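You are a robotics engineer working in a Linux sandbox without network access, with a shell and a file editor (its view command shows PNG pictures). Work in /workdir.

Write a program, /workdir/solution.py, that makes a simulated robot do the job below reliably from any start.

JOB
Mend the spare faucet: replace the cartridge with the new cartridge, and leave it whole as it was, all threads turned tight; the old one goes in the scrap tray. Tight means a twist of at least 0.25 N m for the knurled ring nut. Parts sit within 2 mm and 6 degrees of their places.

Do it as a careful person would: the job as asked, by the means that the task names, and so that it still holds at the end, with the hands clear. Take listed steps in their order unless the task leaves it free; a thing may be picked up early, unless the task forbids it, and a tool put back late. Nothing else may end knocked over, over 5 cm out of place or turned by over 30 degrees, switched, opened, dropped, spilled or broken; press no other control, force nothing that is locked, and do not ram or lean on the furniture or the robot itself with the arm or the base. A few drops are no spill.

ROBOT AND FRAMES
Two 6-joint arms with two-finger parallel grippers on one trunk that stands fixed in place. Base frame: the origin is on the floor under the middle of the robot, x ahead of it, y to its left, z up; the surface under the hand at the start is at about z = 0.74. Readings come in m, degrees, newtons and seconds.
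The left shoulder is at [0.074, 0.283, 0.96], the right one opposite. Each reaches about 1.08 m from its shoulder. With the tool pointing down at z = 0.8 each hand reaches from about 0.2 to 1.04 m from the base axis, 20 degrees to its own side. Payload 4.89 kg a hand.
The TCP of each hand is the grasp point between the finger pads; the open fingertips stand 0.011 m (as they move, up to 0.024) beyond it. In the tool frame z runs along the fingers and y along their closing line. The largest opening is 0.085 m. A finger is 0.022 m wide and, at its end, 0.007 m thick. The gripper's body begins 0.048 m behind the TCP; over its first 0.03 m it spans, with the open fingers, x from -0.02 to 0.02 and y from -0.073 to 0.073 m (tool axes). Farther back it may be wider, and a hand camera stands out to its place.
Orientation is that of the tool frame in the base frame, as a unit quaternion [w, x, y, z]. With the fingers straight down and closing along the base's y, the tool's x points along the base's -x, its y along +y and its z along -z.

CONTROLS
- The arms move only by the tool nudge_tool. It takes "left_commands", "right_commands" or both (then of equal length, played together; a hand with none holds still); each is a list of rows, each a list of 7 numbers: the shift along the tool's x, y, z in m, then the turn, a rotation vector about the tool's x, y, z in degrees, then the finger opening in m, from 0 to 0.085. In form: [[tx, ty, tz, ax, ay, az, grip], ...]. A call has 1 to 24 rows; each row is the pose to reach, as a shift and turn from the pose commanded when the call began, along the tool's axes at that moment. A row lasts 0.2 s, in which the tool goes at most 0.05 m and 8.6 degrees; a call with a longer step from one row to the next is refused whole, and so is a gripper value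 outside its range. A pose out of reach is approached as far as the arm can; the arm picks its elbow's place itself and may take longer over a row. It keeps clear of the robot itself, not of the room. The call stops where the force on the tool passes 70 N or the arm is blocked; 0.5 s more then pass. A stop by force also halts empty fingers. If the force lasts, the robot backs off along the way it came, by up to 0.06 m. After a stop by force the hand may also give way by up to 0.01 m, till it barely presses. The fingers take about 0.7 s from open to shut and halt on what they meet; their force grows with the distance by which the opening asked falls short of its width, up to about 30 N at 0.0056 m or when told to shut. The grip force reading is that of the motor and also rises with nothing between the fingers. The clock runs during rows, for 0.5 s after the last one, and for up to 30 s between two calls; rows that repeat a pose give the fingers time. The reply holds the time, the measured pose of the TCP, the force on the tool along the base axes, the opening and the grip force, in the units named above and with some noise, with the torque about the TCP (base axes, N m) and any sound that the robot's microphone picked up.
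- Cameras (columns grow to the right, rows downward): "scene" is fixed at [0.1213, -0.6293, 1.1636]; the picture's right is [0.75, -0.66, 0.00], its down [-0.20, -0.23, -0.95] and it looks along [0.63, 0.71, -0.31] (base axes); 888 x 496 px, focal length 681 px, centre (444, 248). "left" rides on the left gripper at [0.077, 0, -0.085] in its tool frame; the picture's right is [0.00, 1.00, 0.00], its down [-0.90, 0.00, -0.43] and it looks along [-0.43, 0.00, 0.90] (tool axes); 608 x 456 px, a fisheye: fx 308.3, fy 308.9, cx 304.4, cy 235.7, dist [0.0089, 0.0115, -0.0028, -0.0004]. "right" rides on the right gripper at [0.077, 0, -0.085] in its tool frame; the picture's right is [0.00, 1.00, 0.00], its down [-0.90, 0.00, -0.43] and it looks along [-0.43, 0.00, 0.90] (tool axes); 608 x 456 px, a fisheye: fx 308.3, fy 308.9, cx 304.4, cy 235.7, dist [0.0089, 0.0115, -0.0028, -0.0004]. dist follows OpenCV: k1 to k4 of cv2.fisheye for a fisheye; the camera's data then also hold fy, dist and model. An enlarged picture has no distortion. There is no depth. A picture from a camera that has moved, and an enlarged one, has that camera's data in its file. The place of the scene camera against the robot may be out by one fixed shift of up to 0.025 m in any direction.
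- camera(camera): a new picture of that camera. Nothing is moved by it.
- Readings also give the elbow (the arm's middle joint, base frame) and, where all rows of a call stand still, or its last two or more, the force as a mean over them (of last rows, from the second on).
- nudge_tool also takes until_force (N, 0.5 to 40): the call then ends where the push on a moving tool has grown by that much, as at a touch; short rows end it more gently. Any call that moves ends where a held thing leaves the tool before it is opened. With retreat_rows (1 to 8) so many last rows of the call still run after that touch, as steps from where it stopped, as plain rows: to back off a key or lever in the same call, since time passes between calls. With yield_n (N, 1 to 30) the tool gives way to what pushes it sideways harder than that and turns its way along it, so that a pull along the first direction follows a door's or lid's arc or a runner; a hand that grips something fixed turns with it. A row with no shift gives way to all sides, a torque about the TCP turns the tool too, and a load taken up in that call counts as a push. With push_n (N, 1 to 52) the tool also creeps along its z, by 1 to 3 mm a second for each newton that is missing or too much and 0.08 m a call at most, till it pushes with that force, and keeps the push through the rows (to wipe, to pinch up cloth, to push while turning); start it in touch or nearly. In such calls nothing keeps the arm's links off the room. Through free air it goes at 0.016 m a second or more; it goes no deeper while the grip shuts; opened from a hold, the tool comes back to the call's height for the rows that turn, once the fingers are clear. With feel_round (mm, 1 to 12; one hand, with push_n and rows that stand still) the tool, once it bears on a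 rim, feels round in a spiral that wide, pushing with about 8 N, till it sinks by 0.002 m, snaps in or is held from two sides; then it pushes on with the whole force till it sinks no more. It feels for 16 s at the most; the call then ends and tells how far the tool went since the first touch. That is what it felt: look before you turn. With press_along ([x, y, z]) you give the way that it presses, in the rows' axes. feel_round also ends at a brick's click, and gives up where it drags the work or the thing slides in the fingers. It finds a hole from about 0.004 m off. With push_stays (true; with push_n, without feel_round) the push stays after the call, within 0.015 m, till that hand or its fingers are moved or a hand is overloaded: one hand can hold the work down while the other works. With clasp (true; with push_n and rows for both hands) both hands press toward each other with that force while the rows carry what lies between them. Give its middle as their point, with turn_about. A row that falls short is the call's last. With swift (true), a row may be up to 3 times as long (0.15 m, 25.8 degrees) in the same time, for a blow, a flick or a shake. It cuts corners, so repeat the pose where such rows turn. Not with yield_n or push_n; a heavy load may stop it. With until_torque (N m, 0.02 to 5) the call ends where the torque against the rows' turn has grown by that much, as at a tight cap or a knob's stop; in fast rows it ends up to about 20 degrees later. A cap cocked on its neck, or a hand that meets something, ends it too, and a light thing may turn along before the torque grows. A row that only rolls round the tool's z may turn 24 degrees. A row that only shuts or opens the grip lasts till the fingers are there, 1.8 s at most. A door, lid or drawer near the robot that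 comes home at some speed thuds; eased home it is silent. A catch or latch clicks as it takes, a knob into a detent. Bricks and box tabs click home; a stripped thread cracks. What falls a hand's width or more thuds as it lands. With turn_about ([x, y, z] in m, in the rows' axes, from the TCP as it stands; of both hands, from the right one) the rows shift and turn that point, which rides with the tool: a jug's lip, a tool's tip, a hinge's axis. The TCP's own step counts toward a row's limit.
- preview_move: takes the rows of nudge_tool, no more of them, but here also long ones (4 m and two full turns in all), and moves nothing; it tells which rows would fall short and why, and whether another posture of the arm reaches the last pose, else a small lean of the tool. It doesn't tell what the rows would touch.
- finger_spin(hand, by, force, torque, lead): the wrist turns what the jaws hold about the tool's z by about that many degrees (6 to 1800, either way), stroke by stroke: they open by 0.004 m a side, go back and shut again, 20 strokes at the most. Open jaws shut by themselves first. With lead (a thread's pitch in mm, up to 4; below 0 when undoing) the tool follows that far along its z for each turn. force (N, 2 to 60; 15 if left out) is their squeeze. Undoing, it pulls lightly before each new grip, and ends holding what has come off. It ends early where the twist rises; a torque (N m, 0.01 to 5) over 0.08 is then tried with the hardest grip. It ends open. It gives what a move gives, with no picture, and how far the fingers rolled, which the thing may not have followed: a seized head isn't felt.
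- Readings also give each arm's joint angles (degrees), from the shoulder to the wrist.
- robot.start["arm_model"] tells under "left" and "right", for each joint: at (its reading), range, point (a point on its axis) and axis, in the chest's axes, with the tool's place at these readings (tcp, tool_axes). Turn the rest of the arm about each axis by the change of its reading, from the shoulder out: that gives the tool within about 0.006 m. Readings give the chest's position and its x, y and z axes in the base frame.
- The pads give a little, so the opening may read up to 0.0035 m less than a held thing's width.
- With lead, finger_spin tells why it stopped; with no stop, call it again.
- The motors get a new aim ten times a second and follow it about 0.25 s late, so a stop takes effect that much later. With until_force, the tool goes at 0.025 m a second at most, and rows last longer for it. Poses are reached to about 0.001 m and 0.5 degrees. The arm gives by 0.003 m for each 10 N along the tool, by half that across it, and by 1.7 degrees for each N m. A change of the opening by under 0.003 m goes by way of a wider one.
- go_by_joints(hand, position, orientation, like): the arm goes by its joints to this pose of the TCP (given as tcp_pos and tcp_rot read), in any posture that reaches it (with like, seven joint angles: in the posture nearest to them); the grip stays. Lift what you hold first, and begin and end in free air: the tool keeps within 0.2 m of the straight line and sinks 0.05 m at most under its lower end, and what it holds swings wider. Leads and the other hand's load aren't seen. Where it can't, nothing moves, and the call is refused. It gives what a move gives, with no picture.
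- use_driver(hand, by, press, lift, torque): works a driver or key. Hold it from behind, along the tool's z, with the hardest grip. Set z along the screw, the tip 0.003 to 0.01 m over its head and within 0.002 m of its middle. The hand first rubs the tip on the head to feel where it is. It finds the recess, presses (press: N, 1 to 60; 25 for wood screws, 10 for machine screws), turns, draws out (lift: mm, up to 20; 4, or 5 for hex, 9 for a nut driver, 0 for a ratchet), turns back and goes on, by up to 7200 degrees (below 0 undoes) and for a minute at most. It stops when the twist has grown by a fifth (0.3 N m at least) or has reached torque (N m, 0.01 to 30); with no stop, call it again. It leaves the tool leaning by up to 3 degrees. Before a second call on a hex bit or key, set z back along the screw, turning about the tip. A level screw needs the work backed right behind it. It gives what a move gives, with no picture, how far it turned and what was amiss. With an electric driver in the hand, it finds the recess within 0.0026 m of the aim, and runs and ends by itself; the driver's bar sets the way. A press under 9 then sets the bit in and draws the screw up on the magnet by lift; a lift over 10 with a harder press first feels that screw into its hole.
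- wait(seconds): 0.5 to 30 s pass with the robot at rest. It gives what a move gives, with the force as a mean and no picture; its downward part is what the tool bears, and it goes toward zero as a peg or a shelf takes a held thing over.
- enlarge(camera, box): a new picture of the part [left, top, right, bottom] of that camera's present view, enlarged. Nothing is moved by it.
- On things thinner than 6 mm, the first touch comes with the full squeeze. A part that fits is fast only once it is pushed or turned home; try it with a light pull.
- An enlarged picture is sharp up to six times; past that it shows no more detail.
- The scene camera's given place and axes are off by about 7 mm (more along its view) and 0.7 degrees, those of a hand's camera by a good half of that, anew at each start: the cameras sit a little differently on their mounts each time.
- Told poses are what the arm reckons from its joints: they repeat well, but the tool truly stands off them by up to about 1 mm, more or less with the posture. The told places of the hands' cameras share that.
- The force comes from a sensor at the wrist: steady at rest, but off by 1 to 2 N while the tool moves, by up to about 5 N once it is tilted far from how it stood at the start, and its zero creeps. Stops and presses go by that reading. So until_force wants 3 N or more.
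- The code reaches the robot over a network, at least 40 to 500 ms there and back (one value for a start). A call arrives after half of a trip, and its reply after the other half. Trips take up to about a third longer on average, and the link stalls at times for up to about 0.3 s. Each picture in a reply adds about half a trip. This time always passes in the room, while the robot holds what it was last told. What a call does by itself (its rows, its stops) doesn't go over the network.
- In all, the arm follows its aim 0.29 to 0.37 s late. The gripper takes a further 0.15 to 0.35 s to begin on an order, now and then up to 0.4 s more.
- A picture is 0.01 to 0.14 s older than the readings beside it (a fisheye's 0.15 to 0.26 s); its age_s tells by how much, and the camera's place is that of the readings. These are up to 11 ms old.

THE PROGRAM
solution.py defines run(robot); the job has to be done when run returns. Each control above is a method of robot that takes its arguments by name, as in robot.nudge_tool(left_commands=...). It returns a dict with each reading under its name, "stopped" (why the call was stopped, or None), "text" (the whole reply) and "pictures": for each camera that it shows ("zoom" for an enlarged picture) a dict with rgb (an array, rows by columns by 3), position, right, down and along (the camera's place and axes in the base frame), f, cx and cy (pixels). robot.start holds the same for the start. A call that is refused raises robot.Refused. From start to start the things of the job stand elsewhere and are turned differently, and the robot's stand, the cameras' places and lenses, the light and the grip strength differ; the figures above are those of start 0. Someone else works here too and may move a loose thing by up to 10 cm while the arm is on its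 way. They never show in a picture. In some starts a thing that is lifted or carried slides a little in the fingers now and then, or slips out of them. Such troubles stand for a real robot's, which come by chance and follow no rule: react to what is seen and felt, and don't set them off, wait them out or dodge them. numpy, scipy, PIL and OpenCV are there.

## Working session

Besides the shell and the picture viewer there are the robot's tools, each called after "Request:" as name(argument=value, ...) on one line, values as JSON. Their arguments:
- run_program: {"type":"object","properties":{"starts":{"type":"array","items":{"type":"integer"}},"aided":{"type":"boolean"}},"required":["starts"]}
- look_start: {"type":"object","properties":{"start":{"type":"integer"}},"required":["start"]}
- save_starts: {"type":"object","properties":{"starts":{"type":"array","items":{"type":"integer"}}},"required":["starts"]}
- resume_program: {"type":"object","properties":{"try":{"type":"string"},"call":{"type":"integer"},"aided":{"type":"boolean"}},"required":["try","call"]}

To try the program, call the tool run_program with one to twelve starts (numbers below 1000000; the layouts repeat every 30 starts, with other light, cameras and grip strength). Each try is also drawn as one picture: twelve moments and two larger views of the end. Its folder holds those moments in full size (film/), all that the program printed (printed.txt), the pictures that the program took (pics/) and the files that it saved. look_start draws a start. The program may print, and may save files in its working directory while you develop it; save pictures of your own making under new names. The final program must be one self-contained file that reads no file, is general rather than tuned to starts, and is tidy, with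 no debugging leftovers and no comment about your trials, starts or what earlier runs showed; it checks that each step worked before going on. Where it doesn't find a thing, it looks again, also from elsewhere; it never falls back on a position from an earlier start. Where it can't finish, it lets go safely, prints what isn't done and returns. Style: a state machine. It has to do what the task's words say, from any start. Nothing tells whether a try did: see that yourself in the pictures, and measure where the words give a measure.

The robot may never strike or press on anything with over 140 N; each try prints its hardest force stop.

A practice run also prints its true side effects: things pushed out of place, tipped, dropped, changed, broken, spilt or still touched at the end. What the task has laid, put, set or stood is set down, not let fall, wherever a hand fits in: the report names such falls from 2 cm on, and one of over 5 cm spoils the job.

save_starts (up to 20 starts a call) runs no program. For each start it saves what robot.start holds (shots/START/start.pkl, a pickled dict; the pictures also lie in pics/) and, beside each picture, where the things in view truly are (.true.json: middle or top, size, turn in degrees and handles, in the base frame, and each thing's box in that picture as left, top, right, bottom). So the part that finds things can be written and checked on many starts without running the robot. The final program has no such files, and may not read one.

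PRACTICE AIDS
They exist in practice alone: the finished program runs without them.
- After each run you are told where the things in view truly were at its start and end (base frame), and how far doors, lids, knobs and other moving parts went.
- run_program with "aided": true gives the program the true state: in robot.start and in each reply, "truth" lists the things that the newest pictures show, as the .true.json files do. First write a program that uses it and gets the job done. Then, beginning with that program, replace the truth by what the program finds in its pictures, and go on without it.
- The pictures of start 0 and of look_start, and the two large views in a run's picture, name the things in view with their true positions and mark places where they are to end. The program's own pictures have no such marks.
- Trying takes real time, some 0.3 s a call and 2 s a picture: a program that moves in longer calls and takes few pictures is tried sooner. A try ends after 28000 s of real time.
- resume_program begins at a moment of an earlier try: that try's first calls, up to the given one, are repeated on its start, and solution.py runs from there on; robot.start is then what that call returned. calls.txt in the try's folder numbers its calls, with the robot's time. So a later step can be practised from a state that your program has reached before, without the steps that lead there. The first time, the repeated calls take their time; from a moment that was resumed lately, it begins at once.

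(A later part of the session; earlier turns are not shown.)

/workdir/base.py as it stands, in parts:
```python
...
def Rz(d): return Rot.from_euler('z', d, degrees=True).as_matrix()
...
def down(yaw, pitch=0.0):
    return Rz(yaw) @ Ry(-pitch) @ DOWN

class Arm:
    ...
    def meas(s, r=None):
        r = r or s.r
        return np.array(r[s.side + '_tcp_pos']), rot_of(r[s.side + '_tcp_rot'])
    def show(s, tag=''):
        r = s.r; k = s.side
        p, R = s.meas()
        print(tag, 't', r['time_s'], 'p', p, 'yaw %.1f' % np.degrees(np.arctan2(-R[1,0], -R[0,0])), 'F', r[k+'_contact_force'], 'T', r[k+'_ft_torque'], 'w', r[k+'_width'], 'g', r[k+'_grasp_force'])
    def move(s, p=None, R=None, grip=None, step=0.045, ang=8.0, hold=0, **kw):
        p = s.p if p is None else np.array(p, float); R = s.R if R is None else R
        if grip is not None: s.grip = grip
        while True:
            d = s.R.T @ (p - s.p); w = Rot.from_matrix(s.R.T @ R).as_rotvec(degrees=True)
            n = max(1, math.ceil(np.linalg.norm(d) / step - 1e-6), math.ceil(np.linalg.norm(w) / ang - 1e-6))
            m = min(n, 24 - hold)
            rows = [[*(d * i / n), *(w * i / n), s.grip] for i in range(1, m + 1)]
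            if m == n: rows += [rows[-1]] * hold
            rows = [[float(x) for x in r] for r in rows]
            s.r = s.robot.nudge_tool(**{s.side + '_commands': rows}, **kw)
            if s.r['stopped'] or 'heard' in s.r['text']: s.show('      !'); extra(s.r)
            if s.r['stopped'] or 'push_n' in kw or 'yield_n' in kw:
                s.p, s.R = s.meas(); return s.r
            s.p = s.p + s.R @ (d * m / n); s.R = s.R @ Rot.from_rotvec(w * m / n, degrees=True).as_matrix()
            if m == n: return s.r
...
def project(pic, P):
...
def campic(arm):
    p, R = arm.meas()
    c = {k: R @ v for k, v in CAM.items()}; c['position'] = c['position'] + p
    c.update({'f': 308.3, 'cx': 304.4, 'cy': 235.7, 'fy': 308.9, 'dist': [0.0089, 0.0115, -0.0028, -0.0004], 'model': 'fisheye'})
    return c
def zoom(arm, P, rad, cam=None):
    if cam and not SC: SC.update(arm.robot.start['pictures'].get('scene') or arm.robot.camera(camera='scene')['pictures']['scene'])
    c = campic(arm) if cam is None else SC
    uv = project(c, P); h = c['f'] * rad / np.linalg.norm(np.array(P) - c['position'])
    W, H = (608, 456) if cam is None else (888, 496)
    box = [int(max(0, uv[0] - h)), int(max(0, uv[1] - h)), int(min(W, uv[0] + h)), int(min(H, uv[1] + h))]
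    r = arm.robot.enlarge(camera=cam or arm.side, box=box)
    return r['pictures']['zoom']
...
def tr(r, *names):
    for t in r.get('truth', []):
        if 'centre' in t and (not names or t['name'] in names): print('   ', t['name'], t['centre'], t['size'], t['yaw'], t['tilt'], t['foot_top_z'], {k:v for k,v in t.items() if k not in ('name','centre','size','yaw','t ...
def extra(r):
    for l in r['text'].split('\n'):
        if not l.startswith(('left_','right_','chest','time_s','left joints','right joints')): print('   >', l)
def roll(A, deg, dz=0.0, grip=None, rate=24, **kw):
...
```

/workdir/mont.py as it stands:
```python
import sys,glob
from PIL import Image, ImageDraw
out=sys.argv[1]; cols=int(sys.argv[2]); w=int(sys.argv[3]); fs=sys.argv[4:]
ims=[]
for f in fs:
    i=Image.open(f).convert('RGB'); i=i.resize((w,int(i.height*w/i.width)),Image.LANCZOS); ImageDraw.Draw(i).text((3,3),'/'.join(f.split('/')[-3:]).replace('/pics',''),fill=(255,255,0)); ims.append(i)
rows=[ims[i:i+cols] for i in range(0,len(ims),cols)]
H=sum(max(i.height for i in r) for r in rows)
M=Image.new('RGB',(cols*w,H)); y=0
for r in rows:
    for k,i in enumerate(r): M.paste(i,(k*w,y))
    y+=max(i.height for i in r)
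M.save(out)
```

```bash
cd /workdir; grep -v "^left_\|^right_" runs/015_start1/printed.txt | head -30 
```

```text
time_s: 314.2
left joints allow a turn about the tool's z of: [310.0, -40.0]
chest position: [-0.0001, 0.0, 0.9599]
chest axes: [[1.0, 0.0, 0.0], [0.0, 1.0, 0.0], [0.0, 0.0, 1.0]]
start t 314.2 p [0.7538 0.0078 0.8683] yaw 114.9 F [-0.7, 0.1, 1.4] T [0.05, 0.33, 0.02] w 0.0472 g 40.2
       [[-0.06, -0.47, 0.13], [-0.14, 0.1, 0.04], [-0.04, 0.19, 0.02]]
   > stopped in row 6 (left hand): the torque grew by the amount asked; the commanded pose is now the measured one
snug t 319.9 p [0.7538 0.0078 0.8683] yaw 107.2 F [-0.4, 0.1, 0.7] T [-0.01, -0.7, -0.05] w 0.0472 g 40.9
       [[-0.21, -0.28, 0.21], [-0.21, -0.28, 0.23], [-0.21, -0.28, 0.26]]
    spare faucet [0.712, 0.016, 0.796] [0.17, 0.175, 0.112] -100.0 0 [0.74, 0.852] {}
    knurled ring nut [0.754, 0.008, 0.855] [0.047, 0.047, 0.018] 154.0 0 [0.846, 0.864] {}
tighten t 324.3 p [0.7538 0.0078 0.8681] yaw 107.1 F [-3.7, 0.2, 3.2] T [0.18, -0.13, 0.16] w 0.0472 g 40.5
       [[0.11, -0.16, 0.0], [0.12, -0.15, -0.01]]
tighten t 327.4 p [0.7538 0.0078 0.868 ] yaw 106.3 F [-3.9, 0.1, 3.5] T [0.19, -0.03, 0.12] w 0.0472 g 40.6
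       [[0.2, -0.09, 0.04], [0.14, -0.1, -0.02]]
tighten t 330.5 p [0.7538 0.0078 0.8678] yaw 105.3 F [-3.2, 0.2, 0.6] T [0.14, 0.02, 0.27] w 0.0472 g 40.7
       [[0.18, 0.01, 0.09], [0.22, -0.1, 0.03]]
tighten t 333.6 p [0.7538 0.0078 0.8679] yaw 104.4 F [-5.1, 0.4, 2.0] T [0.24, -0.43, 0.29] w 0.0472 g 41.3
       [[0.21, -0.47, 0.11], [0.22, -0.39, 0.06]]
tighten t 337.7 p [0.7537 0.0079 0.868 ] yaw 103.3 F [1.6, -0.6, -3.1] T [-0.18, 0.54, 0.32] w 0.0472 g 40.8
       [[-0.26, 0.08, 0.37], [-0.35, 0.13, 0.34]]
tighten t 340.9 p [0.7535 0.0077 0.8681] yaw 102.2 F [-5.3, -0.2, 0.1] T [0.1, 0.08, 0.18] w 0.0472 g 41.1
       [[0.18, -0.01, 0.12], [0.17, 0.02, 0.09]]
tighten t 344.0 p [0.7531 0.0075 0.8679] yaw 101.4 F [-6.2, -2.3, 0.0] T [0.21, -0.07, 0.39] w 0.0472 g 40.9
       [[0.17, -0.02, 0.24], [0.13, -0.01, 0.2]]
tighten t 347.1 p [0.753  0.0075 0.8681] yaw 100.3 F [-6.1, -1.7, 0.6] T [0.06, 0.0, 0.45] w 0.0472 g 41.4
       [[0.14, 0.02, 0.25], [0.01, 0.64, 0.23]]
    spare faucet [0.711, 0.016, 0.796] [0.17, 0.175, 0.112] -101.0 0 [0.74, 0.852] {}
    knurled ring nut [0.753, 0.008, 0.855] [0.047, 0.047, 0.018] 147.0 0 [0.846, 0.864] {}
open t 352.1 p [0.7531 0.0076 0.8674] yaw 99.9 F [0.2, 0.2, 0.5] T [-0.06, 0.03, 0.03] w 0.0605 g 0.1
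```

```bash
cd /workdir; cat > e.py <<'E'
def run(robot):
    L, R = Arm(robot, 'left'), Arm(robot, 'right'); L.grip=0.0
    def yaws():
        r = robot.camera(camera='left'); print('     ', [(t['yaw'], t['centre']) for t in r['truth'] if t['name'] in ('knurled ring nut','spare faucet')])
    L.move(L.p-[0,0,0.005], hold=2); L.show('press')
    for i in range(10):
        roll(L, 4, rate=2); L.show('tighten')
        if i%2: yaws()
    L.move(L.p+[0,0,0.005], grip=0.06); L.show('open'); yaws()
    L.move(grip=0); L.move(L.p-[0,0,0.005]); L.show('press')
    for i in range(8):
        roll(L, -4, rate=2); L.show('loosen')
        if i%2: yaws()
E
cat base.py e.py > solution.py
```

```text
(no output)
```

Request:
resume_program(try="runs/014_start1", call=134, aided=true)

```text
start 1: the program ran to its end; ended at 343 s after 32 calls; force stops 0; side effects: mixer nut is still touched; picture: runs/016_start1/film.png
truly, at the start (base frame, m): spare faucet middle [0.712, 0.016, 0.796], turned -100.0 degrees; new cartridge middle [0.792, 0.4, 0.779], turned 143.0 degrees; faucet dome middle [0.754, 0.008, 0.857], turned -100.0 degrees; faucet lever middle [0.721, 0.014, 0.889], turned -100.0 degrees; cartridge middle [0.754, 0.008, 0.859], turned -100.0 degrees; scrap tray top [0.865, -0.271, 0.744], turned -68.0 degrees
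truly, at the end (base frame, m): spare faucet middle [0.712, 0.016, 0.796], turned -100.0 degrees; new cartridge middle [0.754, 0.008, 0.859], turned 80.0 degrees; knurled ring nut middle [0.754, 0.008, 0.855], turned 174.0 degrees; faucet dome middle [0.519, 0.099, 0.757], turned -90.0 degrees; faucet lever middle [0.387, 0.2, 0.751], turned -90.0 degrees; cartridge middle [0.6, -0.1, 0.775], turned -100.0 degrees; scrap tray top [0.865, -0.271, 0.744], turned -68.0 degrees; spare faucet leaflet middle [0.974, 0.053, 0.873], turned -79.0 degrees; scrap tray middle [0.865, -0.271, 0.75], turned -68.0 degrees
04, 0.58, 0.35] w 0.0472 g 41.0
tighten t 320.3 p [0.7538 0.0078 0.8681] yaw 100.2 F [-4.6, 1.4, 11.9] T [-0.01, -0.03, 0.6] w 0.0472 g 41.1
      [(-100.0, [0.712, 0.016, 0.796]), (147.0, [0.754, 0.008, 0.855])]
tighten t 321.6 p [0.7538 0.0078 0.868 ] yaw 96.6 F [-3.0, 0.5, 9.5] T [0.01, 0.08, 0.8] w 0.0472 g 41.7
tighten t 322.8 p [0.7538 0.0077 0.8675] yaw 92.5 F [-3.4, -0.9, 8.4] T [-0.03, 0.0, 0.79] w 0.0475 g 41.9
      [(-100.0, [0.712, 0.016, 0.796]), (143.0, [0.754, 0.008, 0.855])]
tighten t 324.1 p [0.7539 0.008  0.8668] yaw 88.2 F [-3.3, -0.8, 7.5] T [-0.02, 0.03, 0.66] w 0.0481 g 41.8
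tighten t 325.2 p [0.7538 0.0076 0.8663] yaw 83.8 F [-4.0, -0.8, 7.5] T [-0.05, -0.03, 0.49] w 0.0481 g 41.5
      [(-100.0, [0.712, 0.016, 0.796]), (143.0, [0.754, 0.008, 0.855])]
tighten t 326.5 p [0.754  0.0077 0.8659] yaw 79.4 F [-4.7, 2.2, 7.0] T [0.01, 0.05, 0.25] w 0.0475 g 41.9
tighten t 327.7 p [0.7539 0.0076 0.8657] yaw 76.2 F [-4.6, -0.8, 7.3] T [0.04, -0.12, 0.65] w 0.0472 g 40.7
      [(-100.0, [0.712, 0.016, 0.796]), (143.0, [0.754, 0.008, 0.855])]
open t 329.4 p [0.7543 0.0087 0.8677] yaw 75.0 F [0.1, 0.0, 0.0] T [-0.01, 0.03, 0.01] w 0.0605 g 0.1
      [(-100.0, [0.712, 0.016, 0.796]), (143.0, [0.754, 0.008, 0.855])]
press t 332.6 p [0.7541 0.0088 0.8677] yaw 75.0 F [-4.2, 2.3, 7.4] T [0.14, 0.58, -0.03] w 0.0472 g 41.5
loosen t 333.8 p [0.7541 0.0088 0.8676] yaw 78.0 F [-4.8, 3.8, 6.3] T [-0.15, -0.21, -0.62] w 0.0472 g 41.0
loosen t 334.9 p [0.754  0.0088 0.8675] yaw 82.0 F [-9.1, 4.6, 10.0] T [-0.03, -0.07, -0.41] w 0.0472 g 41.3
      [(-100.0, [0.712, 0.016, 0.796]), (149.0, [0.754, 0.008, 0.855])]
loosen t 336.2 p [0.7539 0.0087 0.8674] yaw 86.2 F [-4.4, 3.0, 7.6] T [0.06, 0.6, -0.21] w 0.0472 g 41.6
loosen t 337.4 p [0.7539 0.0087 0.8674] yaw 90.6 F [-7.1, 3.9, 8.8] T [-0.05, -0.32, -0.09] w 0.0472 g 41.9
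      [(-100.0, [0.712, 0.016, 0.796]), (158.0, [0.754, 0.008, 0.855])]
loosen t 338.7 p [0.7539 0.0087 0.8674] yaw 94.6 F [-3.4, 1.9, 6.2] T [0.05, 0.28, -0.06] w 0.0472 g 41.3
loosen t 339.8 p [0.7538 0.0087 0.8674] yaw 98.6 F [-8.8, 4.1, 10.1] T [0.02, -0.11, -0.05] w 0.0472 g 41.8
      [(-100.0, [0.712, 0.016, 0.796]), (166.0, [0.754, 0.008, 0.855])]
loosen t 341.2 p [0.7538 0.0087 0.8675] yaw 102.9 F [-3.8, 2.7, 6.3] T [-0.04, 0.42, -0.01] w 0.0472 g 41.7
loosen t 342.4 p [0.7537 0.0086 0.8676] yaw 106.6 F [-7.3, 3.5, 8.0] T [-0.09, -0.25, -0.03] w 0.0472 g 41.3
      [(-100.0, [0.712, 0.016, 0.796]), (174.0, [0.754, 0.008, 0.855])]
```

```bash
cd /workdir; head -8 runs/016_start1/printed.txt 
```

```text
press t 315.6 p [0.7538 0.0078 0.8683] yaw 114.9 F [-3.5, 1.6, 10.8] T [-0.02, 0.08, 0.09] w 0.0472 g 41.4
tighten t 316.7 p [0.7538 0.0079 0.8683] yaw 111.5 F [-0.9, 0.7, 9.3] T [-0.03, 0.29, 0.15] w 0.0472 g 41.2
tighten t 317.9 p [0.7538 0.0078 0.8683] yaw 107.6 F [-0.9, 0.7, 8.4] T [-0.27, 0.08, 0.27] w 0.0472 g 40.8
      [(-100.0, [0.712, 0.016, 0.796]), (154.0, [0.754, 0.008, 0.855])]
tighten t 319.2 p [0.7538 0.0078 0.8682] yaw 103.8 F [-2.5, 1.0, 10.2] T [0.04, 0.58, 0.35] w 0.0472 g 41.0
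tighten t 320.3 p [0.7538 0.0078 0.8681] yaw 100.2 F [-4.6, 1.4, 11.9] T [-0.01, -0.03, 0.6] w 0.0472 g 41.1
      [(-100.0, [0.712, 0.016, 0.796]), (147.0, [0.754, 0.008, 0.855])]
tighten t 321.6 p [0.7538 0.0078 0.868 ] yaw 96.6 F [-3.0, 0.5, 9.5] T [0.01, 0.08, 0.8] w 0.0472 g 41.7
```

```bash
cd /workdir; grep -n "329.4" runs/016_start1/calls.txt; cat > e.py <<'E'
def run(robot):
    L, R = Arm(robot, 'left'), Arm(robot, 'right'); L.grip=0.06
    c = np.array([0.754,0.008]); yaw = -10
    ax = lambda z: np.array([c[0], c[1], z])
    L.move(L.p+[0,0,0.07]); roll(L, 75)
    L.move([0.519,0.099,0.93], down(0), grip=0.07); L.move([0.519,0.099,0.768], hold=1); L.move(grip=0.0); L.show('grip')
    L.move(L.p+[0,0,0.17], step=0.03); zoom(L, L.p-[0,0,0.005], 0.045); L.move(ax(0.935), down(-10), step=0.03); 
    L.move(ax(0.895), step=0.01, until_force=5)
    L.move(ax(0.875), step=0.002, until_force=5)
    L.move(ax(0.863), step=0.001, until_force=4); L.show('on')
    r = robot.camera(camera='left'); tr(r,'faucet dome','spare faucet')
    for i in range(4):
        L.move(L.p-[0,0,0.002], hold=2); L.show('press')
    r = robot.camera(camera='left'); tr(r,'faucet dome','spare faucet')
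    L.move(L.p+[0,0,0.007]);L.move(grip=0.07); L.move(L.p+[0,0,0.07])
    L.move([0.42,0.2,0.93], down(0), grip=0.06); L.move([0.42,0.2,0.764], hold=1); L.move(grip=0.0); L.show('grip')
    L.move(L.p+[0,0,0.17], step=0.03); zoom(L, L.p-[0,0,0.005], 0.045); L.move(ax(0.935), down(-10), step=0.03); 
    L.move(ax(0.922), step=0.005, until_force=5)
    L.move(ax(0.898), step=0.001, until_force=4); L.show('on')
    r = robot.camera(camera='left'); tr(r,'faucet lever','spare faucet')
    for i in range(4):
        L.move(L.p-[0,0,0.002], hold=2); L.show('press')
    r = robot.camera(camera='left'); tr(r,'faucet lever','spare faucet')
    L.move(L.p+[0,0,0.007]);L.move(grip=0.07); L.move(L.p+[0,0,0.07])
E
cat base.py e.py > solution.py
```

```text
151:151 329.4 s nudge_tool
```

Request:
resume_program(try="runs/016_start1", call=151, aided=true)

```text
start 1: the program ran to its end; ended at 388 s after 37 calls; force stops 0; side effects: none; picture: runs/017_start1/film.png
truly, at the start (base frame, m): spare faucet middle [0.712, 0.016, 0.796], turned -100.0 degrees; new cartridge middle [0.792, 0.4, 0.779], turned 143.0 degrees; faucet dome middle [0.754, 0.008, 0.857], turned -100.0 degrees; faucet lever middle [0.721, 0.014, 0.889], turned -100.0 degrees; cartridge middle [0.754, 0.008, 0.859], turned -100.0 degrees; scrap tray top [0.865, -0.271, 0.744], turned -68.0 degrees
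truly, at the end (base frame, m): spare faucet middle [0.712, 0.016, 0.796], turned -100.0 degrees; new cartridge middle [0.754, 0.008, 0.859], turned 80.0 degrees; faucet dome middle [0.754, 0.008, 0.857], turned -100.0 degrees; faucet lever middle [0.721, 0.014, 0.889], turned -100.0 degrees; cartridge middle [0.6, -0.1, 0.775], turned -100.0 degrees; scrap tray top [0.865, -0.271, 0.744], turned -68.0 degrees; spare faucet leaflet middle [0.974, 0.053, 0.873], turned -79.0 degrees; scrap tray middle [0.865, -0.271, 0.75], turned -68.0 degrees
0.5194 0.0983 0.7693] yaw -0.0 F [0.2, 0.0, 0.5] T [-0.02, 0.05, 0.04] w 0.052 g 41.6
      ! t 350.2 p [0.7544 0.0078 0.8694] yaw -10.0 F [0.5, 0.1, -1.3] T [0.04, -0.12, 0.01] w 0.052 g 40.9
   > heard: snap
   > stopped in row 9 (left hand): the force on the tool changed by as much as was asked; the commanded pose now lies on the row's line, as far along as the tool got
on t 350.2 p [0.7544 0.0078 0.8694] yaw -10.0 F [0.5, 0.1, -1.3] T [0.04, -0.12, 0.01] w 0.052 g 40.9
    spare faucet [0.712, 0.016, 0.796] [0.17, 0.175, 0.112] -100.0 0 [0.74, 0.852] {}
    faucet dome [0.754, 0.008, 0.857] [0.052, 0.052, 0.033] -100.0 0 [0.84, 0.873] {}
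press t 351.7 p [0.7544 0.0078 0.8694] yaw -10.0 F [-0.2, -0.1, 3.4] T [0.08, -0.07, 0.02] w 0.052 g 41.5
press t 353.1 p [0.7544 0.0078 0.8694] yaw -10.0 F [-0.9, 0.4, 7.1] T [0.08, -0.01, 0.01] w 0.052 g 41.5
press t 354.5 p [0.7544 0.0078 0.8694] yaw -10.0 F [-1.6, 0.8, 10.9] T [0.11, 0.04, 0.01] w 0.052 g 41.1
press t 355.8 p [0.7544 0.0078 0.8693] yaw -10.0 F [-2.3, 1.1, 14.4] T [0.12, 0.08, 0.01] w 0.052 g 41.3
    spare faucet [0.712, 0.016, 0.796] [0.17, 0.175, 0.112] -100.0 0 [0.74, 0.852] {}
    faucet dome [0.754, 0.008, 0.857] [0.052, 0.052, 0.033] -100.0 0 [0.84, 0.873] {}
grip t 366.2 p [0.4196 0.2    0.765 ] yaw -0.3 F [-0.2, 0.2, 0.5] T [-0.02, -0.05, 0.04] w 0.0436 g 41.4
      ! t 378.2 p [0.7536 0.0078 0.9032] yaw -9.8 F [-1.1, 0.8, -0.5] T [0.06, 0.05, 0.06] w 0.0436 g 41.1
   > heard: snap
   > stopped in row 23 (left hand): the force on the tool changed by as much as was asked; the commanded pose now lies on the row's line, as far along as the tool got
on t 378.2 p [0.7536 0.0078 0.9032] yaw -9.8 F [-1.1, 0.8, -0.5] T [0.06, 0.05, 0.06] w 0.0436 g 41.1
    spare faucet [0.712, 0.016, 0.796] [0.17, 0.175, 0.112] -100.0 0 [0.74, 0.852] {}
    faucet lever [0.721, 0.014, 0.889] [0.044, 0.11, 0.022] -100.0 0 [0.878, 0.9] {}
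press t 379.7 p [0.7536 0.0078 0.9032] yaw -9.8 F [0.2, 0.0, 3.0] T [0.04, 0.09, 0.06] w 0.0436 g 41.1
press t 381.0 p [0.7536 0.0078 0.9032] yaw -9.8 F [-0.4, 0.3, 6.8] T [0.07, 0.11, 0.06] w 0.0436 g 41.2
press t 382.4 p [0.7535 0.0078 0.9032] yaw -9.8 F [-1.0, 0.5, 10.6] T [0.12, 0.15, 0.06] w 0.0436 g 41.1
press t 383.7 p [0.7535 0.0078 0.9032] yaw -9.8 F [-1.7, 0.9, 14.0] T [0.14, 0.15, 0.06] w 0.0436 g 41.1
    spare faucet [0.712, 0.016, 0.796] [0.17, 0.175, 0.112] -100.0 0 [0.74, 0.852] {}
    faucet lever [0.721, 0.014, 0.889] [0.044, 0.11, 0.022] -100.0 0 [0.878, 0.9] {}
```

```bash
cd /workdir; head -12 runs/017_start1/printed.txt;  python3 mont.py pics/m.png 3 480 $(ls runs/017_start1/pics/*zoom.png) runs/017_start1/film/11*
```

```text
grip t 338.1 p [0.5194 0.0983 0.7693] yaw -0.0 F [0.2, 0.0, 0.5] T [-0.02, 0.05, 0.04] w 0.052 g 41.6
      ! t 350.2 p [0.7544 0.0078 0.8694] yaw -10.0 F [0.5, 0.1, -1.3] T [0.04, -0.12, 0.01] w 0.052 g 40.9
   > heard: snap
   > stopped in row 9 (left hand): the force on the tool changed by as much as was asked; the commanded pose now lies on the row's line, as far along as the tool got
on t 350.2 p [0.7544 0.0078 0.8694] yaw -10.0 F [0.5, 0.1, -1.3] T [0.04, -0.12, 0.01] w 0.052 g 40.9
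    spare faucet [0.712, 0.016, 0.796] [0.17, 0.175, 0.112] -100.0 0 [0.74, 0.852] {}
    faucet dome [0.754, 0.008, 0.857] [0.052, 0.052, 0.033] -100.0 0 [0.84, 0.873] {}
press t 351.7 p [0.7544 0.0078 0.8694] yaw -10.0 F [-0.2, -0.1, 3.4] T [0.08, -0.07, 0.02] w 0.052 g 41.5
press t 353.1 p [0.7544 0.0078 0.8694] yaw -10.0 F [-0.9, 0.4, 7.1] T [0.08, -0.01, 0.01] w 0.052 g 41.5
press t 354.5 p [0.7544 0.0078 0.8694] yaw -10.0 F [-1.6, 0.8, 10.9] T [0.11, 0.04, 0.01] w 0.052 g 41.1
press t 355.8 p [0.7544 0.0078 0.8693] yaw -10.0 F [-2.3, 1.1, 14.4] T [0.12, 0.08, 0.01] w 0.052 g 41.3
    spare faucet [0.712, 0.016, 0.796] [0.17, 0.175, 0.112] -100.0 0 [0.74, 0.852] {}
```

View /workdir/pics/m.png

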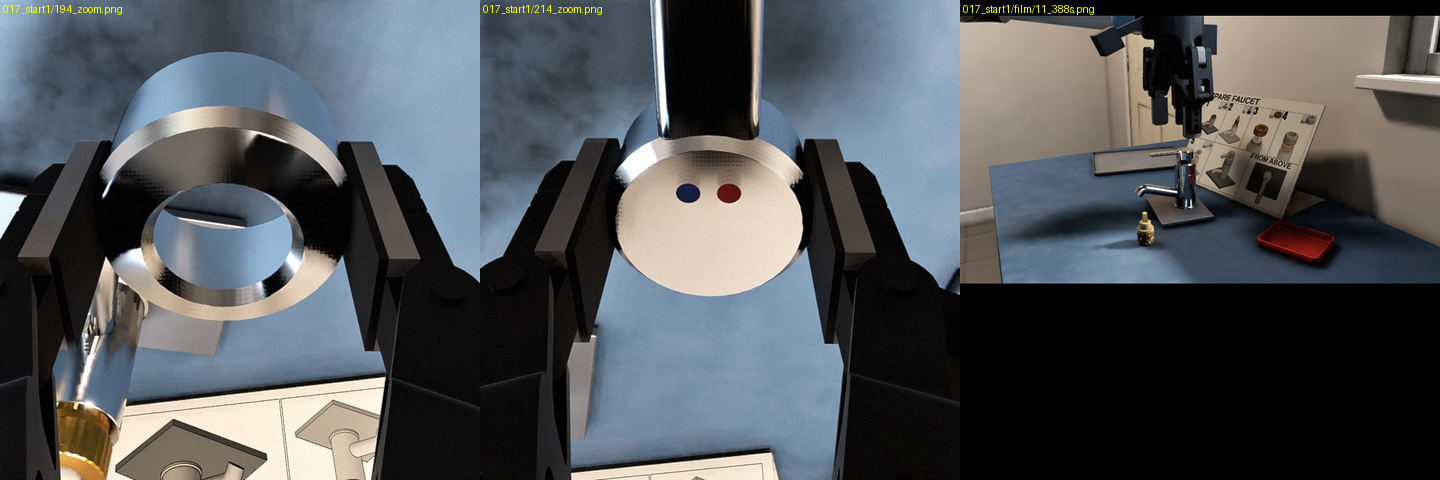

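```bash
cd /workdir; df -h . | tail -1
cat > e.py <<'E'
import pickle
LOG = []
def pathmove(A, pts, step=0.04, **kw):
    """pts: list of (p, yaw)"""
    rows = []; p0, R0 = A.p, A.R
    p, y = A.p, A.yaw
    seq = []
    for q, yq in pts:
        q = np.array(q, float); d = np.linalg.norm(q - p)
        n = max(1, math.ceil(d / step), math.ceil(abs(yq - y) / (8.0 if d > 1e-6 else 23)))
        seq += [(p + (q - p) * i / n, y + (yq - y) * i / n) for i in range(1, n + 1)]
        p, y = q, yq
    for k in range(0, len(seq), 24):
        part = seq[k:k + 24]
        rows = [[*map(float, A.R.T @ (q - A.p)), 0, 0, float(A.yaw - yq), A.grip] for q, yq in part]
        A.r = A.robot.nudge_tool(**{A.side + '_commands': rows}, **kw)
        if A.r['stopped'] or 'heard' in A.r['text']: A.show('      !'); extra(A.r)
        if A.r['stopped']:
            A.p = A.meas()[0]; return A.r
        A.p, A.yaw = part[-1]; A.R = down(A.yaw)
    return A.r
class Lost(Exception): pass
def run(robot):
    try: job(robot)
    except Lost as e: print('LOST', e)
    finally: pickle.dump(LOG, open('log.pkl', 'wb'))
def job(robot):
    T = {}
    def note(r):
        for t in r.get('truth', []):
            if 'centre' in t:
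                o = T.get(t['name'])
                if o and np.linalg.norm(np.subtract(o['centre'], t['centre'])) > 0.004 and t['name'] != held[0]: print('   MOVED', r.get('time_s'), t['name'], o['centre'], o['yaw'], '->', t['centre'], t['yaw'], t['tilt'])
                T[t['name']] = t
    held = [None]
    note(robot.start)
    L, R = Arm(robot, 'left'), Arm(robot, 'right'); L.yaw = R.yaw = 0.0; L.R = R.R = down(0)
    def rec(tag, A, r, key):
        note(r); pic = dict(r['pictures'][key]); pic['rgb'] = cv2.imencode('.png', pic['rgb'])[1]
        LOG.append(dict(tag=tag, side=A.side, pose=A.meas(), width=A.r[A.side + '_width'], truth=dict(T), pic=pic, held=held[0]))
        if held[0]:
            p, Q = A.meas(); t = T[held[0]]
            print('   in hand', tag, held[0], (Q.T @ (np.array(t['centre']) - p) * 1000).round(1), 'yaw', round((t['yaw'] + 90 - A.yaw + 180) % 360 - 180), 'tilt', t['tilt'])
    def wide(tag, A): rec(tag, A, robot.camera(camera=A.side), A.side)
    def look(tag, A, pts):
        uv = project(campic(A), np.array(pts)); lo, hi = uv.min(0) - 8, uv.max(0) + 8
        box = [int(max(0, lo[0])), int(max(0, lo[1])), int(min(608, hi[0])), int(min(456, hi[1]))]
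        rec(tag, A, robot.enlarge(camera=A.side, box=box), 'zoom')
    def cube(c, r, z0, z1): return [[c[0] + a * r, c[1] + b * r, z] for a in (-1, 1) for b in (-1, 1) for z in (z0, z1)]
    def faucet():
        t = T['spare faucet']; y = t['yaw'] + 90
        return np.array(t['centre'][:2]) + 0.0425 * Rz(y)[:2, 0], y
    def fpts(top):
        c, y = faucet()
        return [np.array([*c, 0.748]) + Rz(y) @ [a, b, 0] for a in (-0.085, 0.045) for b in (-0.085, 0.085)] + cube(c, 0.027, 0.84, top)
    def carry(A, pts, **kw):
        r = pathmove(A, pts, step=0.03, **kw)
        if A.r[A.side + '_width'] < 0.004: lost(A)
        return r
    def lost(A):
        print('dropped', held[0], 'at', A.meas()[0]); name = held[0]; held[0] = None
        A.grip = 0.085; pathmove(A, [([A.p[0] - 0.05, A.p[1], 1.0], A.yaw)]); wide('lost', A); note(robot.camera(camera='scene')); print(T[name]); raise Lost(name)
    def slow(A, z, f=4):
        A.move([A.p[0], A.p[1], z], step=0.0015, until_force=f); A.R = down(A.yaw)
        if held[0] and A.r[A.side + '_width'] < 0.004: lost(A)
    GR = {'faucet lever': (0.902, 0.06, 0.764), 'faucet dome': (0.868, 0.07, 0.768), 'knurled ring nut': (0.869, 0.065, 0.763), 'cartridge': (0.899, 0.035, 0.815), 'new cartridge': (0.899, 0.035, 0.815)}
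    def over_faucet(A, tag, z, top, mv=pathmove):
        for i in range(3):
            c, y = faucet()
            mv(A, [([*A.p[:2], max(z, A.p[2])], A.yaw), ([*c, z], y)])
            look(tag, A, fpts(top) + (cube(A.p, 0.025, A.p[2] - 0.02, A.p[2]) if held[0] else []))
            if np.linalg.norm(faucet()[0] - c) < 0.002: return c, y
    def close(A, name):
        A.move(grip=0.0); held[0] = name; A.show('grip ' + name)
    def take_off(A, name):
        z, w, _ = GR[name]; A.grip = w
        c, y = over_faucet(A, 'on ' + name, 0.94, 0.9)
        pathmove(A, [([*c, z], y)], step=0.02); close(A, name)
        if name == 'knurled ring nut': unscrew(A, y)
        carry(A, [([*c, A.p[2] + 0.01], A.yaw), ([*c, 0.935], A.yaw)])
    def set_down(A, name, xy, dz=0.0):
        z = GR[name][2] + dz
        carry(A, [([*xy, A.p[2]], 0), ([*xy, z + 0.06], 0)])
        if name == 'cartridge':
            look('tray', A, cube(xy, 0.09, 0.74, 0.80)); xy = T['scrap tray']['centre'][:2]
            carry(A, [([*xy, z + 0.06], 0)])
        else: look('set ' + name, A, cube(xy, 0.04, 0.74, z + 0.06))
        carry(A, [([*xy, z + 0.008], 0)]); slow(A, z - 0.006)
        A.move(grip=GR[name][1]); look('left ' + name, A, cube(xy, 0.04, 0.74, z)); held[0] = None
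        pathmove(A, [([*xy, 0.94], 0)])
    def where(name):
        t = T[name]; c = np.array(t['centre'][:2]); y = 0
        if name == 'faucet lever': y = t['yaw'] + 90; c = c + 0.033 * Rz(y)[:2, 0]
        if name == 'new cartridge': y = t['yaw'] % 180 - 90
        return c, y, t['foot_top_z'][0] - 0.74
    def pick(A, name):
        A.grip = GR[name][1]
        for i in range(3):
            c, y, dz = where(name); z = GR[name][2] + dz
            pathmove(A, ([([*A.p[:2], 0.94], A.yaw), ([*c, 0.94], y)] if i == 0 else []) + [([*c, z + 0.07], y)])
            if i == 0: wide('find ' + name, A)
            look('pick ' + name, A, cube(c, 0.04, 0.74, z) + ([[*(c - 0.095 * Rz(y)[:2, 0]), 0.76]] if 'lever' in name else []))
            if np.linalg.norm(where(name)[0] - c) < 0.002: break
        pathmove(A, [([*c, z], y)], step=0.02); close(A, name)
    def unscrew(A, y):
        hd = heading(A); A.move(grip=0.058); held[0] = None; roll(A, y - (hd - 155)); 
        for i in range(6):
            A.move(grip=0.0)
            if i == 0:
                A.move(A.p - [0, 0, 0.004])
                for k in range(3): roll(A, -4, rate=2); A.show('break')
                roll(A, -8, dz=-0.004); roll(A, -290, dz=-0.0012)
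            else: roll(A, -310, dz=-0.0013)
            A.show('undo'); p0 = A.p.copy()
            if i >= 2:
                A.move(p0 + [0, 0, 0.003], hold=2); A.show('pull')
                if A.r[A.side + '_contact_force'][2] > -3: break
                A.move(p0)
            A.move(grip=0.058); roll(A, 310)
        A.yaw = hd + 155; held[0] = 'knurled ring nut'
        carry(A, [([*A.p[:2], 0.935], A.yaw)]); carry(A, [(A.p, 0)])
    def heading(A):
        s = 1 if A.side == 'left' else -1; d = A.p[:2] - [0.06, 0.42 * s]
        return np.degrees(np.arctan2(d[1], d[0]) + s * np.arcsin(0.133 / np.linalg.norm(d)))
    def put_on(A, name):
        z = GR[name][0]
        c, y = over_faucet(A, 'fit ' + name, 0.935, 0.9, carry)
        t = T[name]; off = where(name)[0] - A.meas()[0][:2]; c = c - off
        if name == 'faucet lever': y -= (t['yaw'] + 90 - A.yaw + 180) % 360 - 180
        carry(A, [([*c, 0.93], y)])
        A.move([*c, z + 0.012], step=0.004, until_force=5); A.R = down(A.yaw)
        slow(A, z - 0.004); A.show('seated')
        A.move(A.p - [0, 0, 0.004], hold=2); A.show('pressed'); A.move(A.p + [0, 0, 0.004])
        held[0] = None
        if name == 'knurled ring nut': screw(A, y)
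        A.move(grip=GR[name][1]); pathmove(A, [([*A.p[:2], 0.94], A.yaw)]); pathmove(A, [(A.p, y)])
        look('done ' + name, A, fpts(0.9)); print(T[name])
    def screw(A, y):
        hd = heading(A); A.move(grip=0.058); A.move([*faucet()[0], A.p[2]]); roll(A, y - (hd + 155))
        for i in range(6):
            A.move(grip=0.0); A.move(A.p - [0, 0, 0.002])
            roll(A, 310, dz=0.0013, rate=15, until_torque=0.2); A.show('screw')
            if A.r['stopped']: break
            A.move(A.p + [0, 0, 0.002], grip=0.058); roll(A, -310)
        A.move(A.p - [0, 0, 0.004]); A.show('press')
        for k in range(8):
            roll(A, 3); A.show('tighten')
            if A.r[A.side + '_ft_torque'][2] > 0.5: break
        p, A.R = A.meas(); A.yaw = np.degrees(np.arctan2(-A.R[1, 0], -A.R[0, 0])); A.yaw = hd + (A.yaw - hd + 180) % 360 - 180
        A.p = A.p + [0, 0, 0.004]; A.R = down(A.yaw)
    pathmove(R, [([0.55, -0.3, 1.08], 0)]); wide('survey', R)
    pathmove(L, [([0.55, 0.25, 1.08], 0)]); wide('survey', L)
    pathmove(R, [([0.5, -0.42, 1.05], 0)])
    c, y = faucet()
    pathmove(L, [([*c, 0.97], y)]); wide('above', L); c, y = faucet(); pathmove(L, [([*c, 0.95], y)])
    for yy in (heading(L) - 90, heading(L) + 90):
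        pathmove(L, [(L.p, yy)]); look('calib', L, fpts(0.9))
    pathmove(L, [(L.p, y)])
    spots = {'faucet lever': [0.46, 0.14], 'faucet dome': [0.43, 0.02], 'knurled ring nut': [0.43, -0.1]}
    for name in spots:
        take_off(L, name); set_down(L, name, spots[name])
    pathmove(L, [([0.5, 0.42, 1.0], 0)])
    take_off(R, 'cartridge'); set_down(R, 'cartridge', T['scrap tray']['centre'][:2], 0.004); wide('scrapped', R)
    pathmove(R, [([0.5, -0.42, 1.05], 0)])
    for name in ('new cartridge', 'knurled ring nut', 'faucet dome', 'faucet lever'):
        pick(L, name); put_on(L, name)
E
cat base.py e.py > solution.py
```

```text
/dev/vda        252G  1.6G   80G   2% /
```

Request:
run_program(starts=[3,4,7], aided=true)

```text
start 3: the program ran to its end; ended at 33 s after 22 calls; force stops 0; side effects: none; picture: runs/018_start3/film.png
truly, at the start (base frame, m): spare faucet middle [0.645, 0.056, 0.796], turned -137.0 degrees; new cartridge middle [0.554, 0.304, 0.779], turned 70.0 degrees; faucet dome middle [0.674, 0.025, 0.857], turned -137.0 degrees; faucet lever middle [0.652, 0.049, 0.889], turned -137.0 degrees; cartridge middle [0.674, 0.025, 0.859], turned -137.0 degrees; scrap tray top [0.668, -0.225, 0.744], turned -121.0 degrees; scrap tray middle [0.668, -0.225, 0.75], turned -121.0 degrees; parts tray middle [0.634, 0.41, 0.746], turned -91.0 degrees
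truly, at the end (base frame, m): spare faucet middle [0.645, 0.056, 0.796], turned -137.0 degrees; new cartridge middle [0.554, 0.304, 0.779], turned 70.0 degrees; faucet dome middle [0.674, 0.025, 0.857], turned -137.0 degrees; faucet lever middle [0.434, 0.148, 0.751], turned -80.0 degrees; cartridge middle [0.674, 0.025, 0.859], turned -137.0 degrees; scrap tray top [0.668, -0.225, 0.744], turned -121.0 degrees; scrap tray middle [0.668, -0.225, 0.75], turned -121.0 degrees; dish soap bar middle [0.605, -0.7, 0.748], turned -87.0 degrees
grip faucet lever t 23.9 p [0.674  0.0251 0.9021] yaw -47.0 F [0.2, -0.1, -0.2] T [0.05, 0.03, 0.0] w 0.0435 g 36.4
      ! t 25.4 p [0.6736 0.0249 0.9353] yaw -47.0 F [0.4, 0.0, -1.6] T [-0.02, 0.04, 0.0] w 0.0435 g 36.5
   > heard: pop
      ! t 29.7 p [0.4603 0.1402 0.8237] yaw -0.1 F [0.7, 0.6, -0.3] T [-0.09, 0.11, 0.02] w 0.0 g 29.7
   > stopped in row 13 (left hand): the held thing left the tool; the commanded pose is now the measured one
dropped faucet lever at [0.4603 0.1402 0.8237]
   MOVED None faucet lever [0.652, 0.049, 0.889] -137.0 -> [0.434, 0.148, 0.751] -80.0 0
{'name': 'faucet lever', 'centre': [0.434, 0.148, 0.751], 'size': [0.044, 0.11, 0.022], 'yaw': -80.0, 'tilt': 0, 'foot_top_z': [0.74, 0.762]}
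LOST faucet lever

start 4: the program ran to its end; ended at 285 s after 178 calls; force stops 0; side effects: none; picture: runs/018_start4/film.png
truly, at the start (base frame, m): spare faucet middle [0.65, -0.022, 0.796], turned -71.0 degrees; new cartridge middle [0.725, 0.145, 0.775], turned 158.0 degrees; faucet dome middle [0.69, -0.008, 0.857], turned -71.0 degrees; faucet lever middle [0.659, -0.019, 0.889], turned -71.0 degrees; cartridge middle [0.69, -0.008, 0.859], turned -71.0 degrees; scrap tray top [0.818, -0.328, 0.744], turned -106.0 degrees; scrap tray middle [0.818, -0.328, 0.75], turned -106.0 degrees
truly, at the end (base frame, m): spare faucet middle [0.65, -0.022, 0.796], turned -71.0 degrees; new cartridge middle [0.69, -0.008, 0.859], turned 109.0 degrees; faucet dome middle [0.69, -0.008, 0.857], turned -73.0 degrees; faucet lever middle [0.659, -0.019, 0.89], turned -71.0 degrees; cartridge middle [0.818, -0.328, 0.779], turned -90.0 degrees; scrap tray top [0.818, -0.328, 0.744], turned -106.0 degrees; spare faucet leaflet middle [0.987, -0.015, 0.873], turned -94.0 degrees; scrap tray middle [0.818, -0.328, 0.75], turned -106.0 degrees; parts tray middle [0.736, 0.376, 0.746], turned -86.0 degrees
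 hand): the torque grew by the amount asked; the commanded pose is now the measured one
screw t 232.1 p [ 0.6907 -0.0085  0.8698] yaw -41.0 F [2.3, -0.3, 0.4] T [0.14, -0.17, -0.57] w 0.0473 g 38.7
press t 233.1 p [ 0.6907 -0.0085  0.8696] yaw -39.2 F [0.0, 0.5, 5.0] T [0.12, -0.12, -0.51] w 0.0473 g 37.7
tighten t 234.0 p [ 0.6908 -0.0086  0.8695] yaw -40.2 F [-0.3, 0.3, 5.5] T [-0.01, 0.04, 0.64] w 0.0473 g 37.8
   MOVED None knurled ring nut [0.69, -0.007, 0.92] -23.0 -> [0.69, -0.008, 0.855] -41.0 0
{'name': 'knurled ring nut', 'centre': [0.69, -0.008, 0.855], 'size': [0.047, 0.047, 0.018], 'yaw': -41.0, 'tilt': 0, 'foot_top_z': [0.846, 0.864]}
grip faucet dome t 246.2 p [0.4302 0.0256 0.7639] yaw -1.3 F [-0.2, 0.5, 0.5] T [-0.09, -0.04, 0.0] w 0.0525 g 39.8
   in hand fit faucet dome faucet dome [-1.1 -0.4  7.4] yaw -2 tilt 0
      ! t 257.2 p [ 0.6895 -0.0083  0.8641] yaw 17.8 F [0.2, -0.6, 0.3] T [-0.09, -0.19, 0.02] w 0.0525 g 39.2
   > heard: snap
   > stopped in row 11 (left hand): the force on the tool changed by as much as was asked; the commanded pose now lies on the row's line, as far along as the tool got
seated t 257.2 p [ 0.6895 -0.0083  0.8641] yaw 17.8 F [0.2, -0.6, 0.3] T [-0.09, -0.19, 0.02] w 0.0525 g 39.2
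pressed t 258.5 p [ 0.6895 -0.0083  0.8641] yaw 17.8 F [0.4, -1.7, 6.2] T [-0.04, -0.15, 0.02] w 0.0525 g 39.2
   MOVED None faucet dome [0.691, -0.008, 0.924] -73.0 -> [0.69, -0.008, 0.857] -73.0 0
{'name': 'faucet dome', 'centre': [0.69, -0.008, 0.857], 'size': [0.052, 0.052, 0.033], 'yaw': -73.0, 'tilt': 0, 'foot_top_z': [0.84, 0.873]}
grip faucet lever t 270.8 p [0.4627 0.145  0.765 ] yaw -1.0 F [0.1, 0.9, 0.6] T [-0.11, 0.01, 0.0] w 0.043 g 38.8
   in hand fit faucet lever faucet lever [36.4 -3.9 14.2] yaw 5 tilt 0
      ! t 279.1 p [ 0.6929 -0.0071  0.9087] yaw 13.0 F [0.3, -0.3, -0.7] T [-0.01, -0.03, 0.0] w 0.043 g 39.7
   > stopped in row 6 (left hand): the force on the tool changed by as much as was asked; the commanded pose now lies on the row's line, as far along as the tool got
seated t 279.1 p [ 0.6929 -0.0071  0.9087] yaw 13.0 F [0.3, -0.3, -0.7] T [-0.01, -0.03, 0.0] w 0.043 g 39.7
pressed t 280.4 p [ 0.6929 -0.007   0.9066] yaw 13.0 F [1.9, -2.2, 0.2] T [-0.07, -0.12, 0.0] w 0.043 g 39.5
   MOVED None faucet lever [0.656, -0.023, 0.921] -66.0 -> [0.659, -0.019, 0.89] -71.0 1
{'name': 'faucet lever', 'centre': [0.659, -0.019, 0.89], 'size': [0.044, 0.11, 0.022], 'yaw': -71.0, 'tilt': 1, 'foot_top_z': [0.878, 0.901]}

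start 7: the program ran to its end; ended at 296 s after 180 calls; force stops 0; side effects: none; picture: runs/018_start7/film.png
truly, at the start (base frame, m): spare faucet middle [0.631, 0.025, 0.796], turned -42.0 degrees; new cartridge middle [0.605, 0.255, 0.775], turned 31.0 degrees; faucet dome middle [0.659, 0.057, 0.857], turned -42.0 degrees; faucet lever middle [0.637, 0.032, 0.889], turned -42.0 degrees; cartridge middle [0.659, 0.057, 0.859], turned -42.0 degrees; scrap tray top [0.646, -0.258, 0.744], turned -97.0 degrees; parts tray middle [0.642, 0.449, 0.746], turned -91.0 degrees; scrap tray middle [0.646, -0.258, 0.75], turned -97.0 degrees
truly, at the end (base frame, m): spare faucet middle [0.631, 0.025, 0.796], turned -42.0 degrees; new cartridge middle [0.659, 0.057, 0.859], turned 138.0 degrees; faucet dome middle [0.659, 0.057, 0.857], turned -44.0 degrees; faucet lever middle [0.637, 0.032, 0.889], turned -42.0 degrees; cartridge middle [0.645, -0.258, 0.779], turned -90.0 degrees; scrap tray top [0.646, -0.258, 0.744], turned -97.0 degrees; spare faucet leaflet middle [0.902, 0.069, 0.873], turned -94.0 degrees; dish soap bar middle [0.605, -0.6, 0.748], turned -87.0 degrees; scrap tray middle [0.646, -0.258, 0.75], turned -97.0 degrees; parts tray middle [0.642, 0.449, 0.746], turned -91.0 degrees
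42.8
press t 240.8 p [0.6592 0.057  0.8688] yaw -31.3 F [-2.2, 1.1, 7.9] T [0.16, -0.06, -0.68] w 0.0476 g 43.2
tighten t 241.8 p [0.6595 0.0569 0.8686] yaw -32.5 F [-1.2, 0.5, 7.6] T [-0.1, 0.07, 0.21] w 0.0476 g 42.8
tighten t 242.8 p [0.6599 0.0566 0.8684] yaw -35.5 F [-1.1, -0.9, 5.9] T [0.03, 0.05, 0.19] w 0.0471 g 41.3
tighten t 243.8 p [0.6597 0.0567 0.8682] yaw -37.6 F [-0.7, -1.7, 5.3] T [0.03, 0.0, 0.83] w 0.0471 g 40.8
   MOVED None knurled ring nut [0.659, 0.057, 0.921] 32.0 -> [0.659, 0.057, 0.855] 8.0 0
{'name': 'knurled ring nut', 'centre': [0.659, 0.057, 0.855], 'size': [0.047, 0.047, 0.018], 'yaw': 8.0, 'tilt': 0, 'foot_top_z': [0.846, 0.864]}
grip faucet dome t 255.9 p [0.4288 0.0264 0.765 ] yaw -1.7 F [0.0, 0.6, 0.2] T [-0.08, 0.0, 0.0] w 0.052 g 42.4
   in hand fit faucet dome faucet dome [-2.2 -0.4 13.2] yaw -2 tilt 0
      ! t 266.2 p [0.658  0.0556 0.8695] yaw 46.4 F [1.1, 1.3, -1.1] T [0.1, 0.07, -0.01] w 0.052 g 42.7
   > heard: snap
   > stopped in row 8 (left hand): the force on the tool changed by as much as was asked; the commanded pose now lies on the row's line, as far along as the tool got
seated t 266.2 p [0.658  0.0556 0.8695] yaw 46.4 F [1.1, 1.3, -1.1] T [0.1, 0.07, -0.01] w 0.052 g 42.7
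pressed t 267.6 p [0.658  0.0556 0.8695] yaw 46.4 F [1.4, 2.7, 5.5] T [0.01, 0.1, -0.03] w 0.052 g 42.8
   MOVED None faucet dome [0.661, 0.058, 0.918] -44.0 -> [0.659, 0.057, 0.857] -44.0 0
{'name': 'faucet dome', 'centre': [0.659, 0.057, 0.857], 'size': [0.052, 0.052, 0.033], 'yaw': -44.0, 'tilt': 0, 'foot_top_z': [0.84, 0.873]}
grip faucet lever t 280.1 p [0.4617 0.1445 0.7655] yaw -1.5 F [-0.4, 0.3, -0.5] T [-0.05, -0.04, -0.01] w 0.0437 g 42.3
   in hand fit faucet lever faucet lever [34.7 -2.8 15.3] yaw 3 tilt 0
      ! t 289.2 p [0.6607 0.0582 0.9034] yaw 43.3 F [0.9, 2.5, -1.7] T [-0.01, 0.01, -0.02] w 0.0437 g 42.2
   > heard: snap
   > stopped in row 11 (left hand): the force on the tool changed by as much as was asked; the commanded pose now lies on the row's line, as far along as the tool got
seated t 289.2 p [0.6607 0.0582 0.9034] yaw 43.3 F [0.9, 2.5, -1.7] T [-0.01, 0.01, -0.02] w 0.0437 g 42.2
pressed t 290.6 p [0.6607 0.0582 0.9034] yaw 43.3 F [1.3, 3.0, 5.8] T [0.0, 0.06, -0.03] w 0.0437 g 42.8
   MOVED None faucet lever [0.637, 0.029, 0.921] -39.0 -> [0.637, 0.032, 0.889] -42.0 0
{'name': 'faucet lever', 'centre': [0.637, 0.032, 0.889], 'size': [0.044, 0.11, 0.022], 'yaw': -42.0, 'tilt': 0, 'foot_top_z': [0.878, 0.9]}
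```

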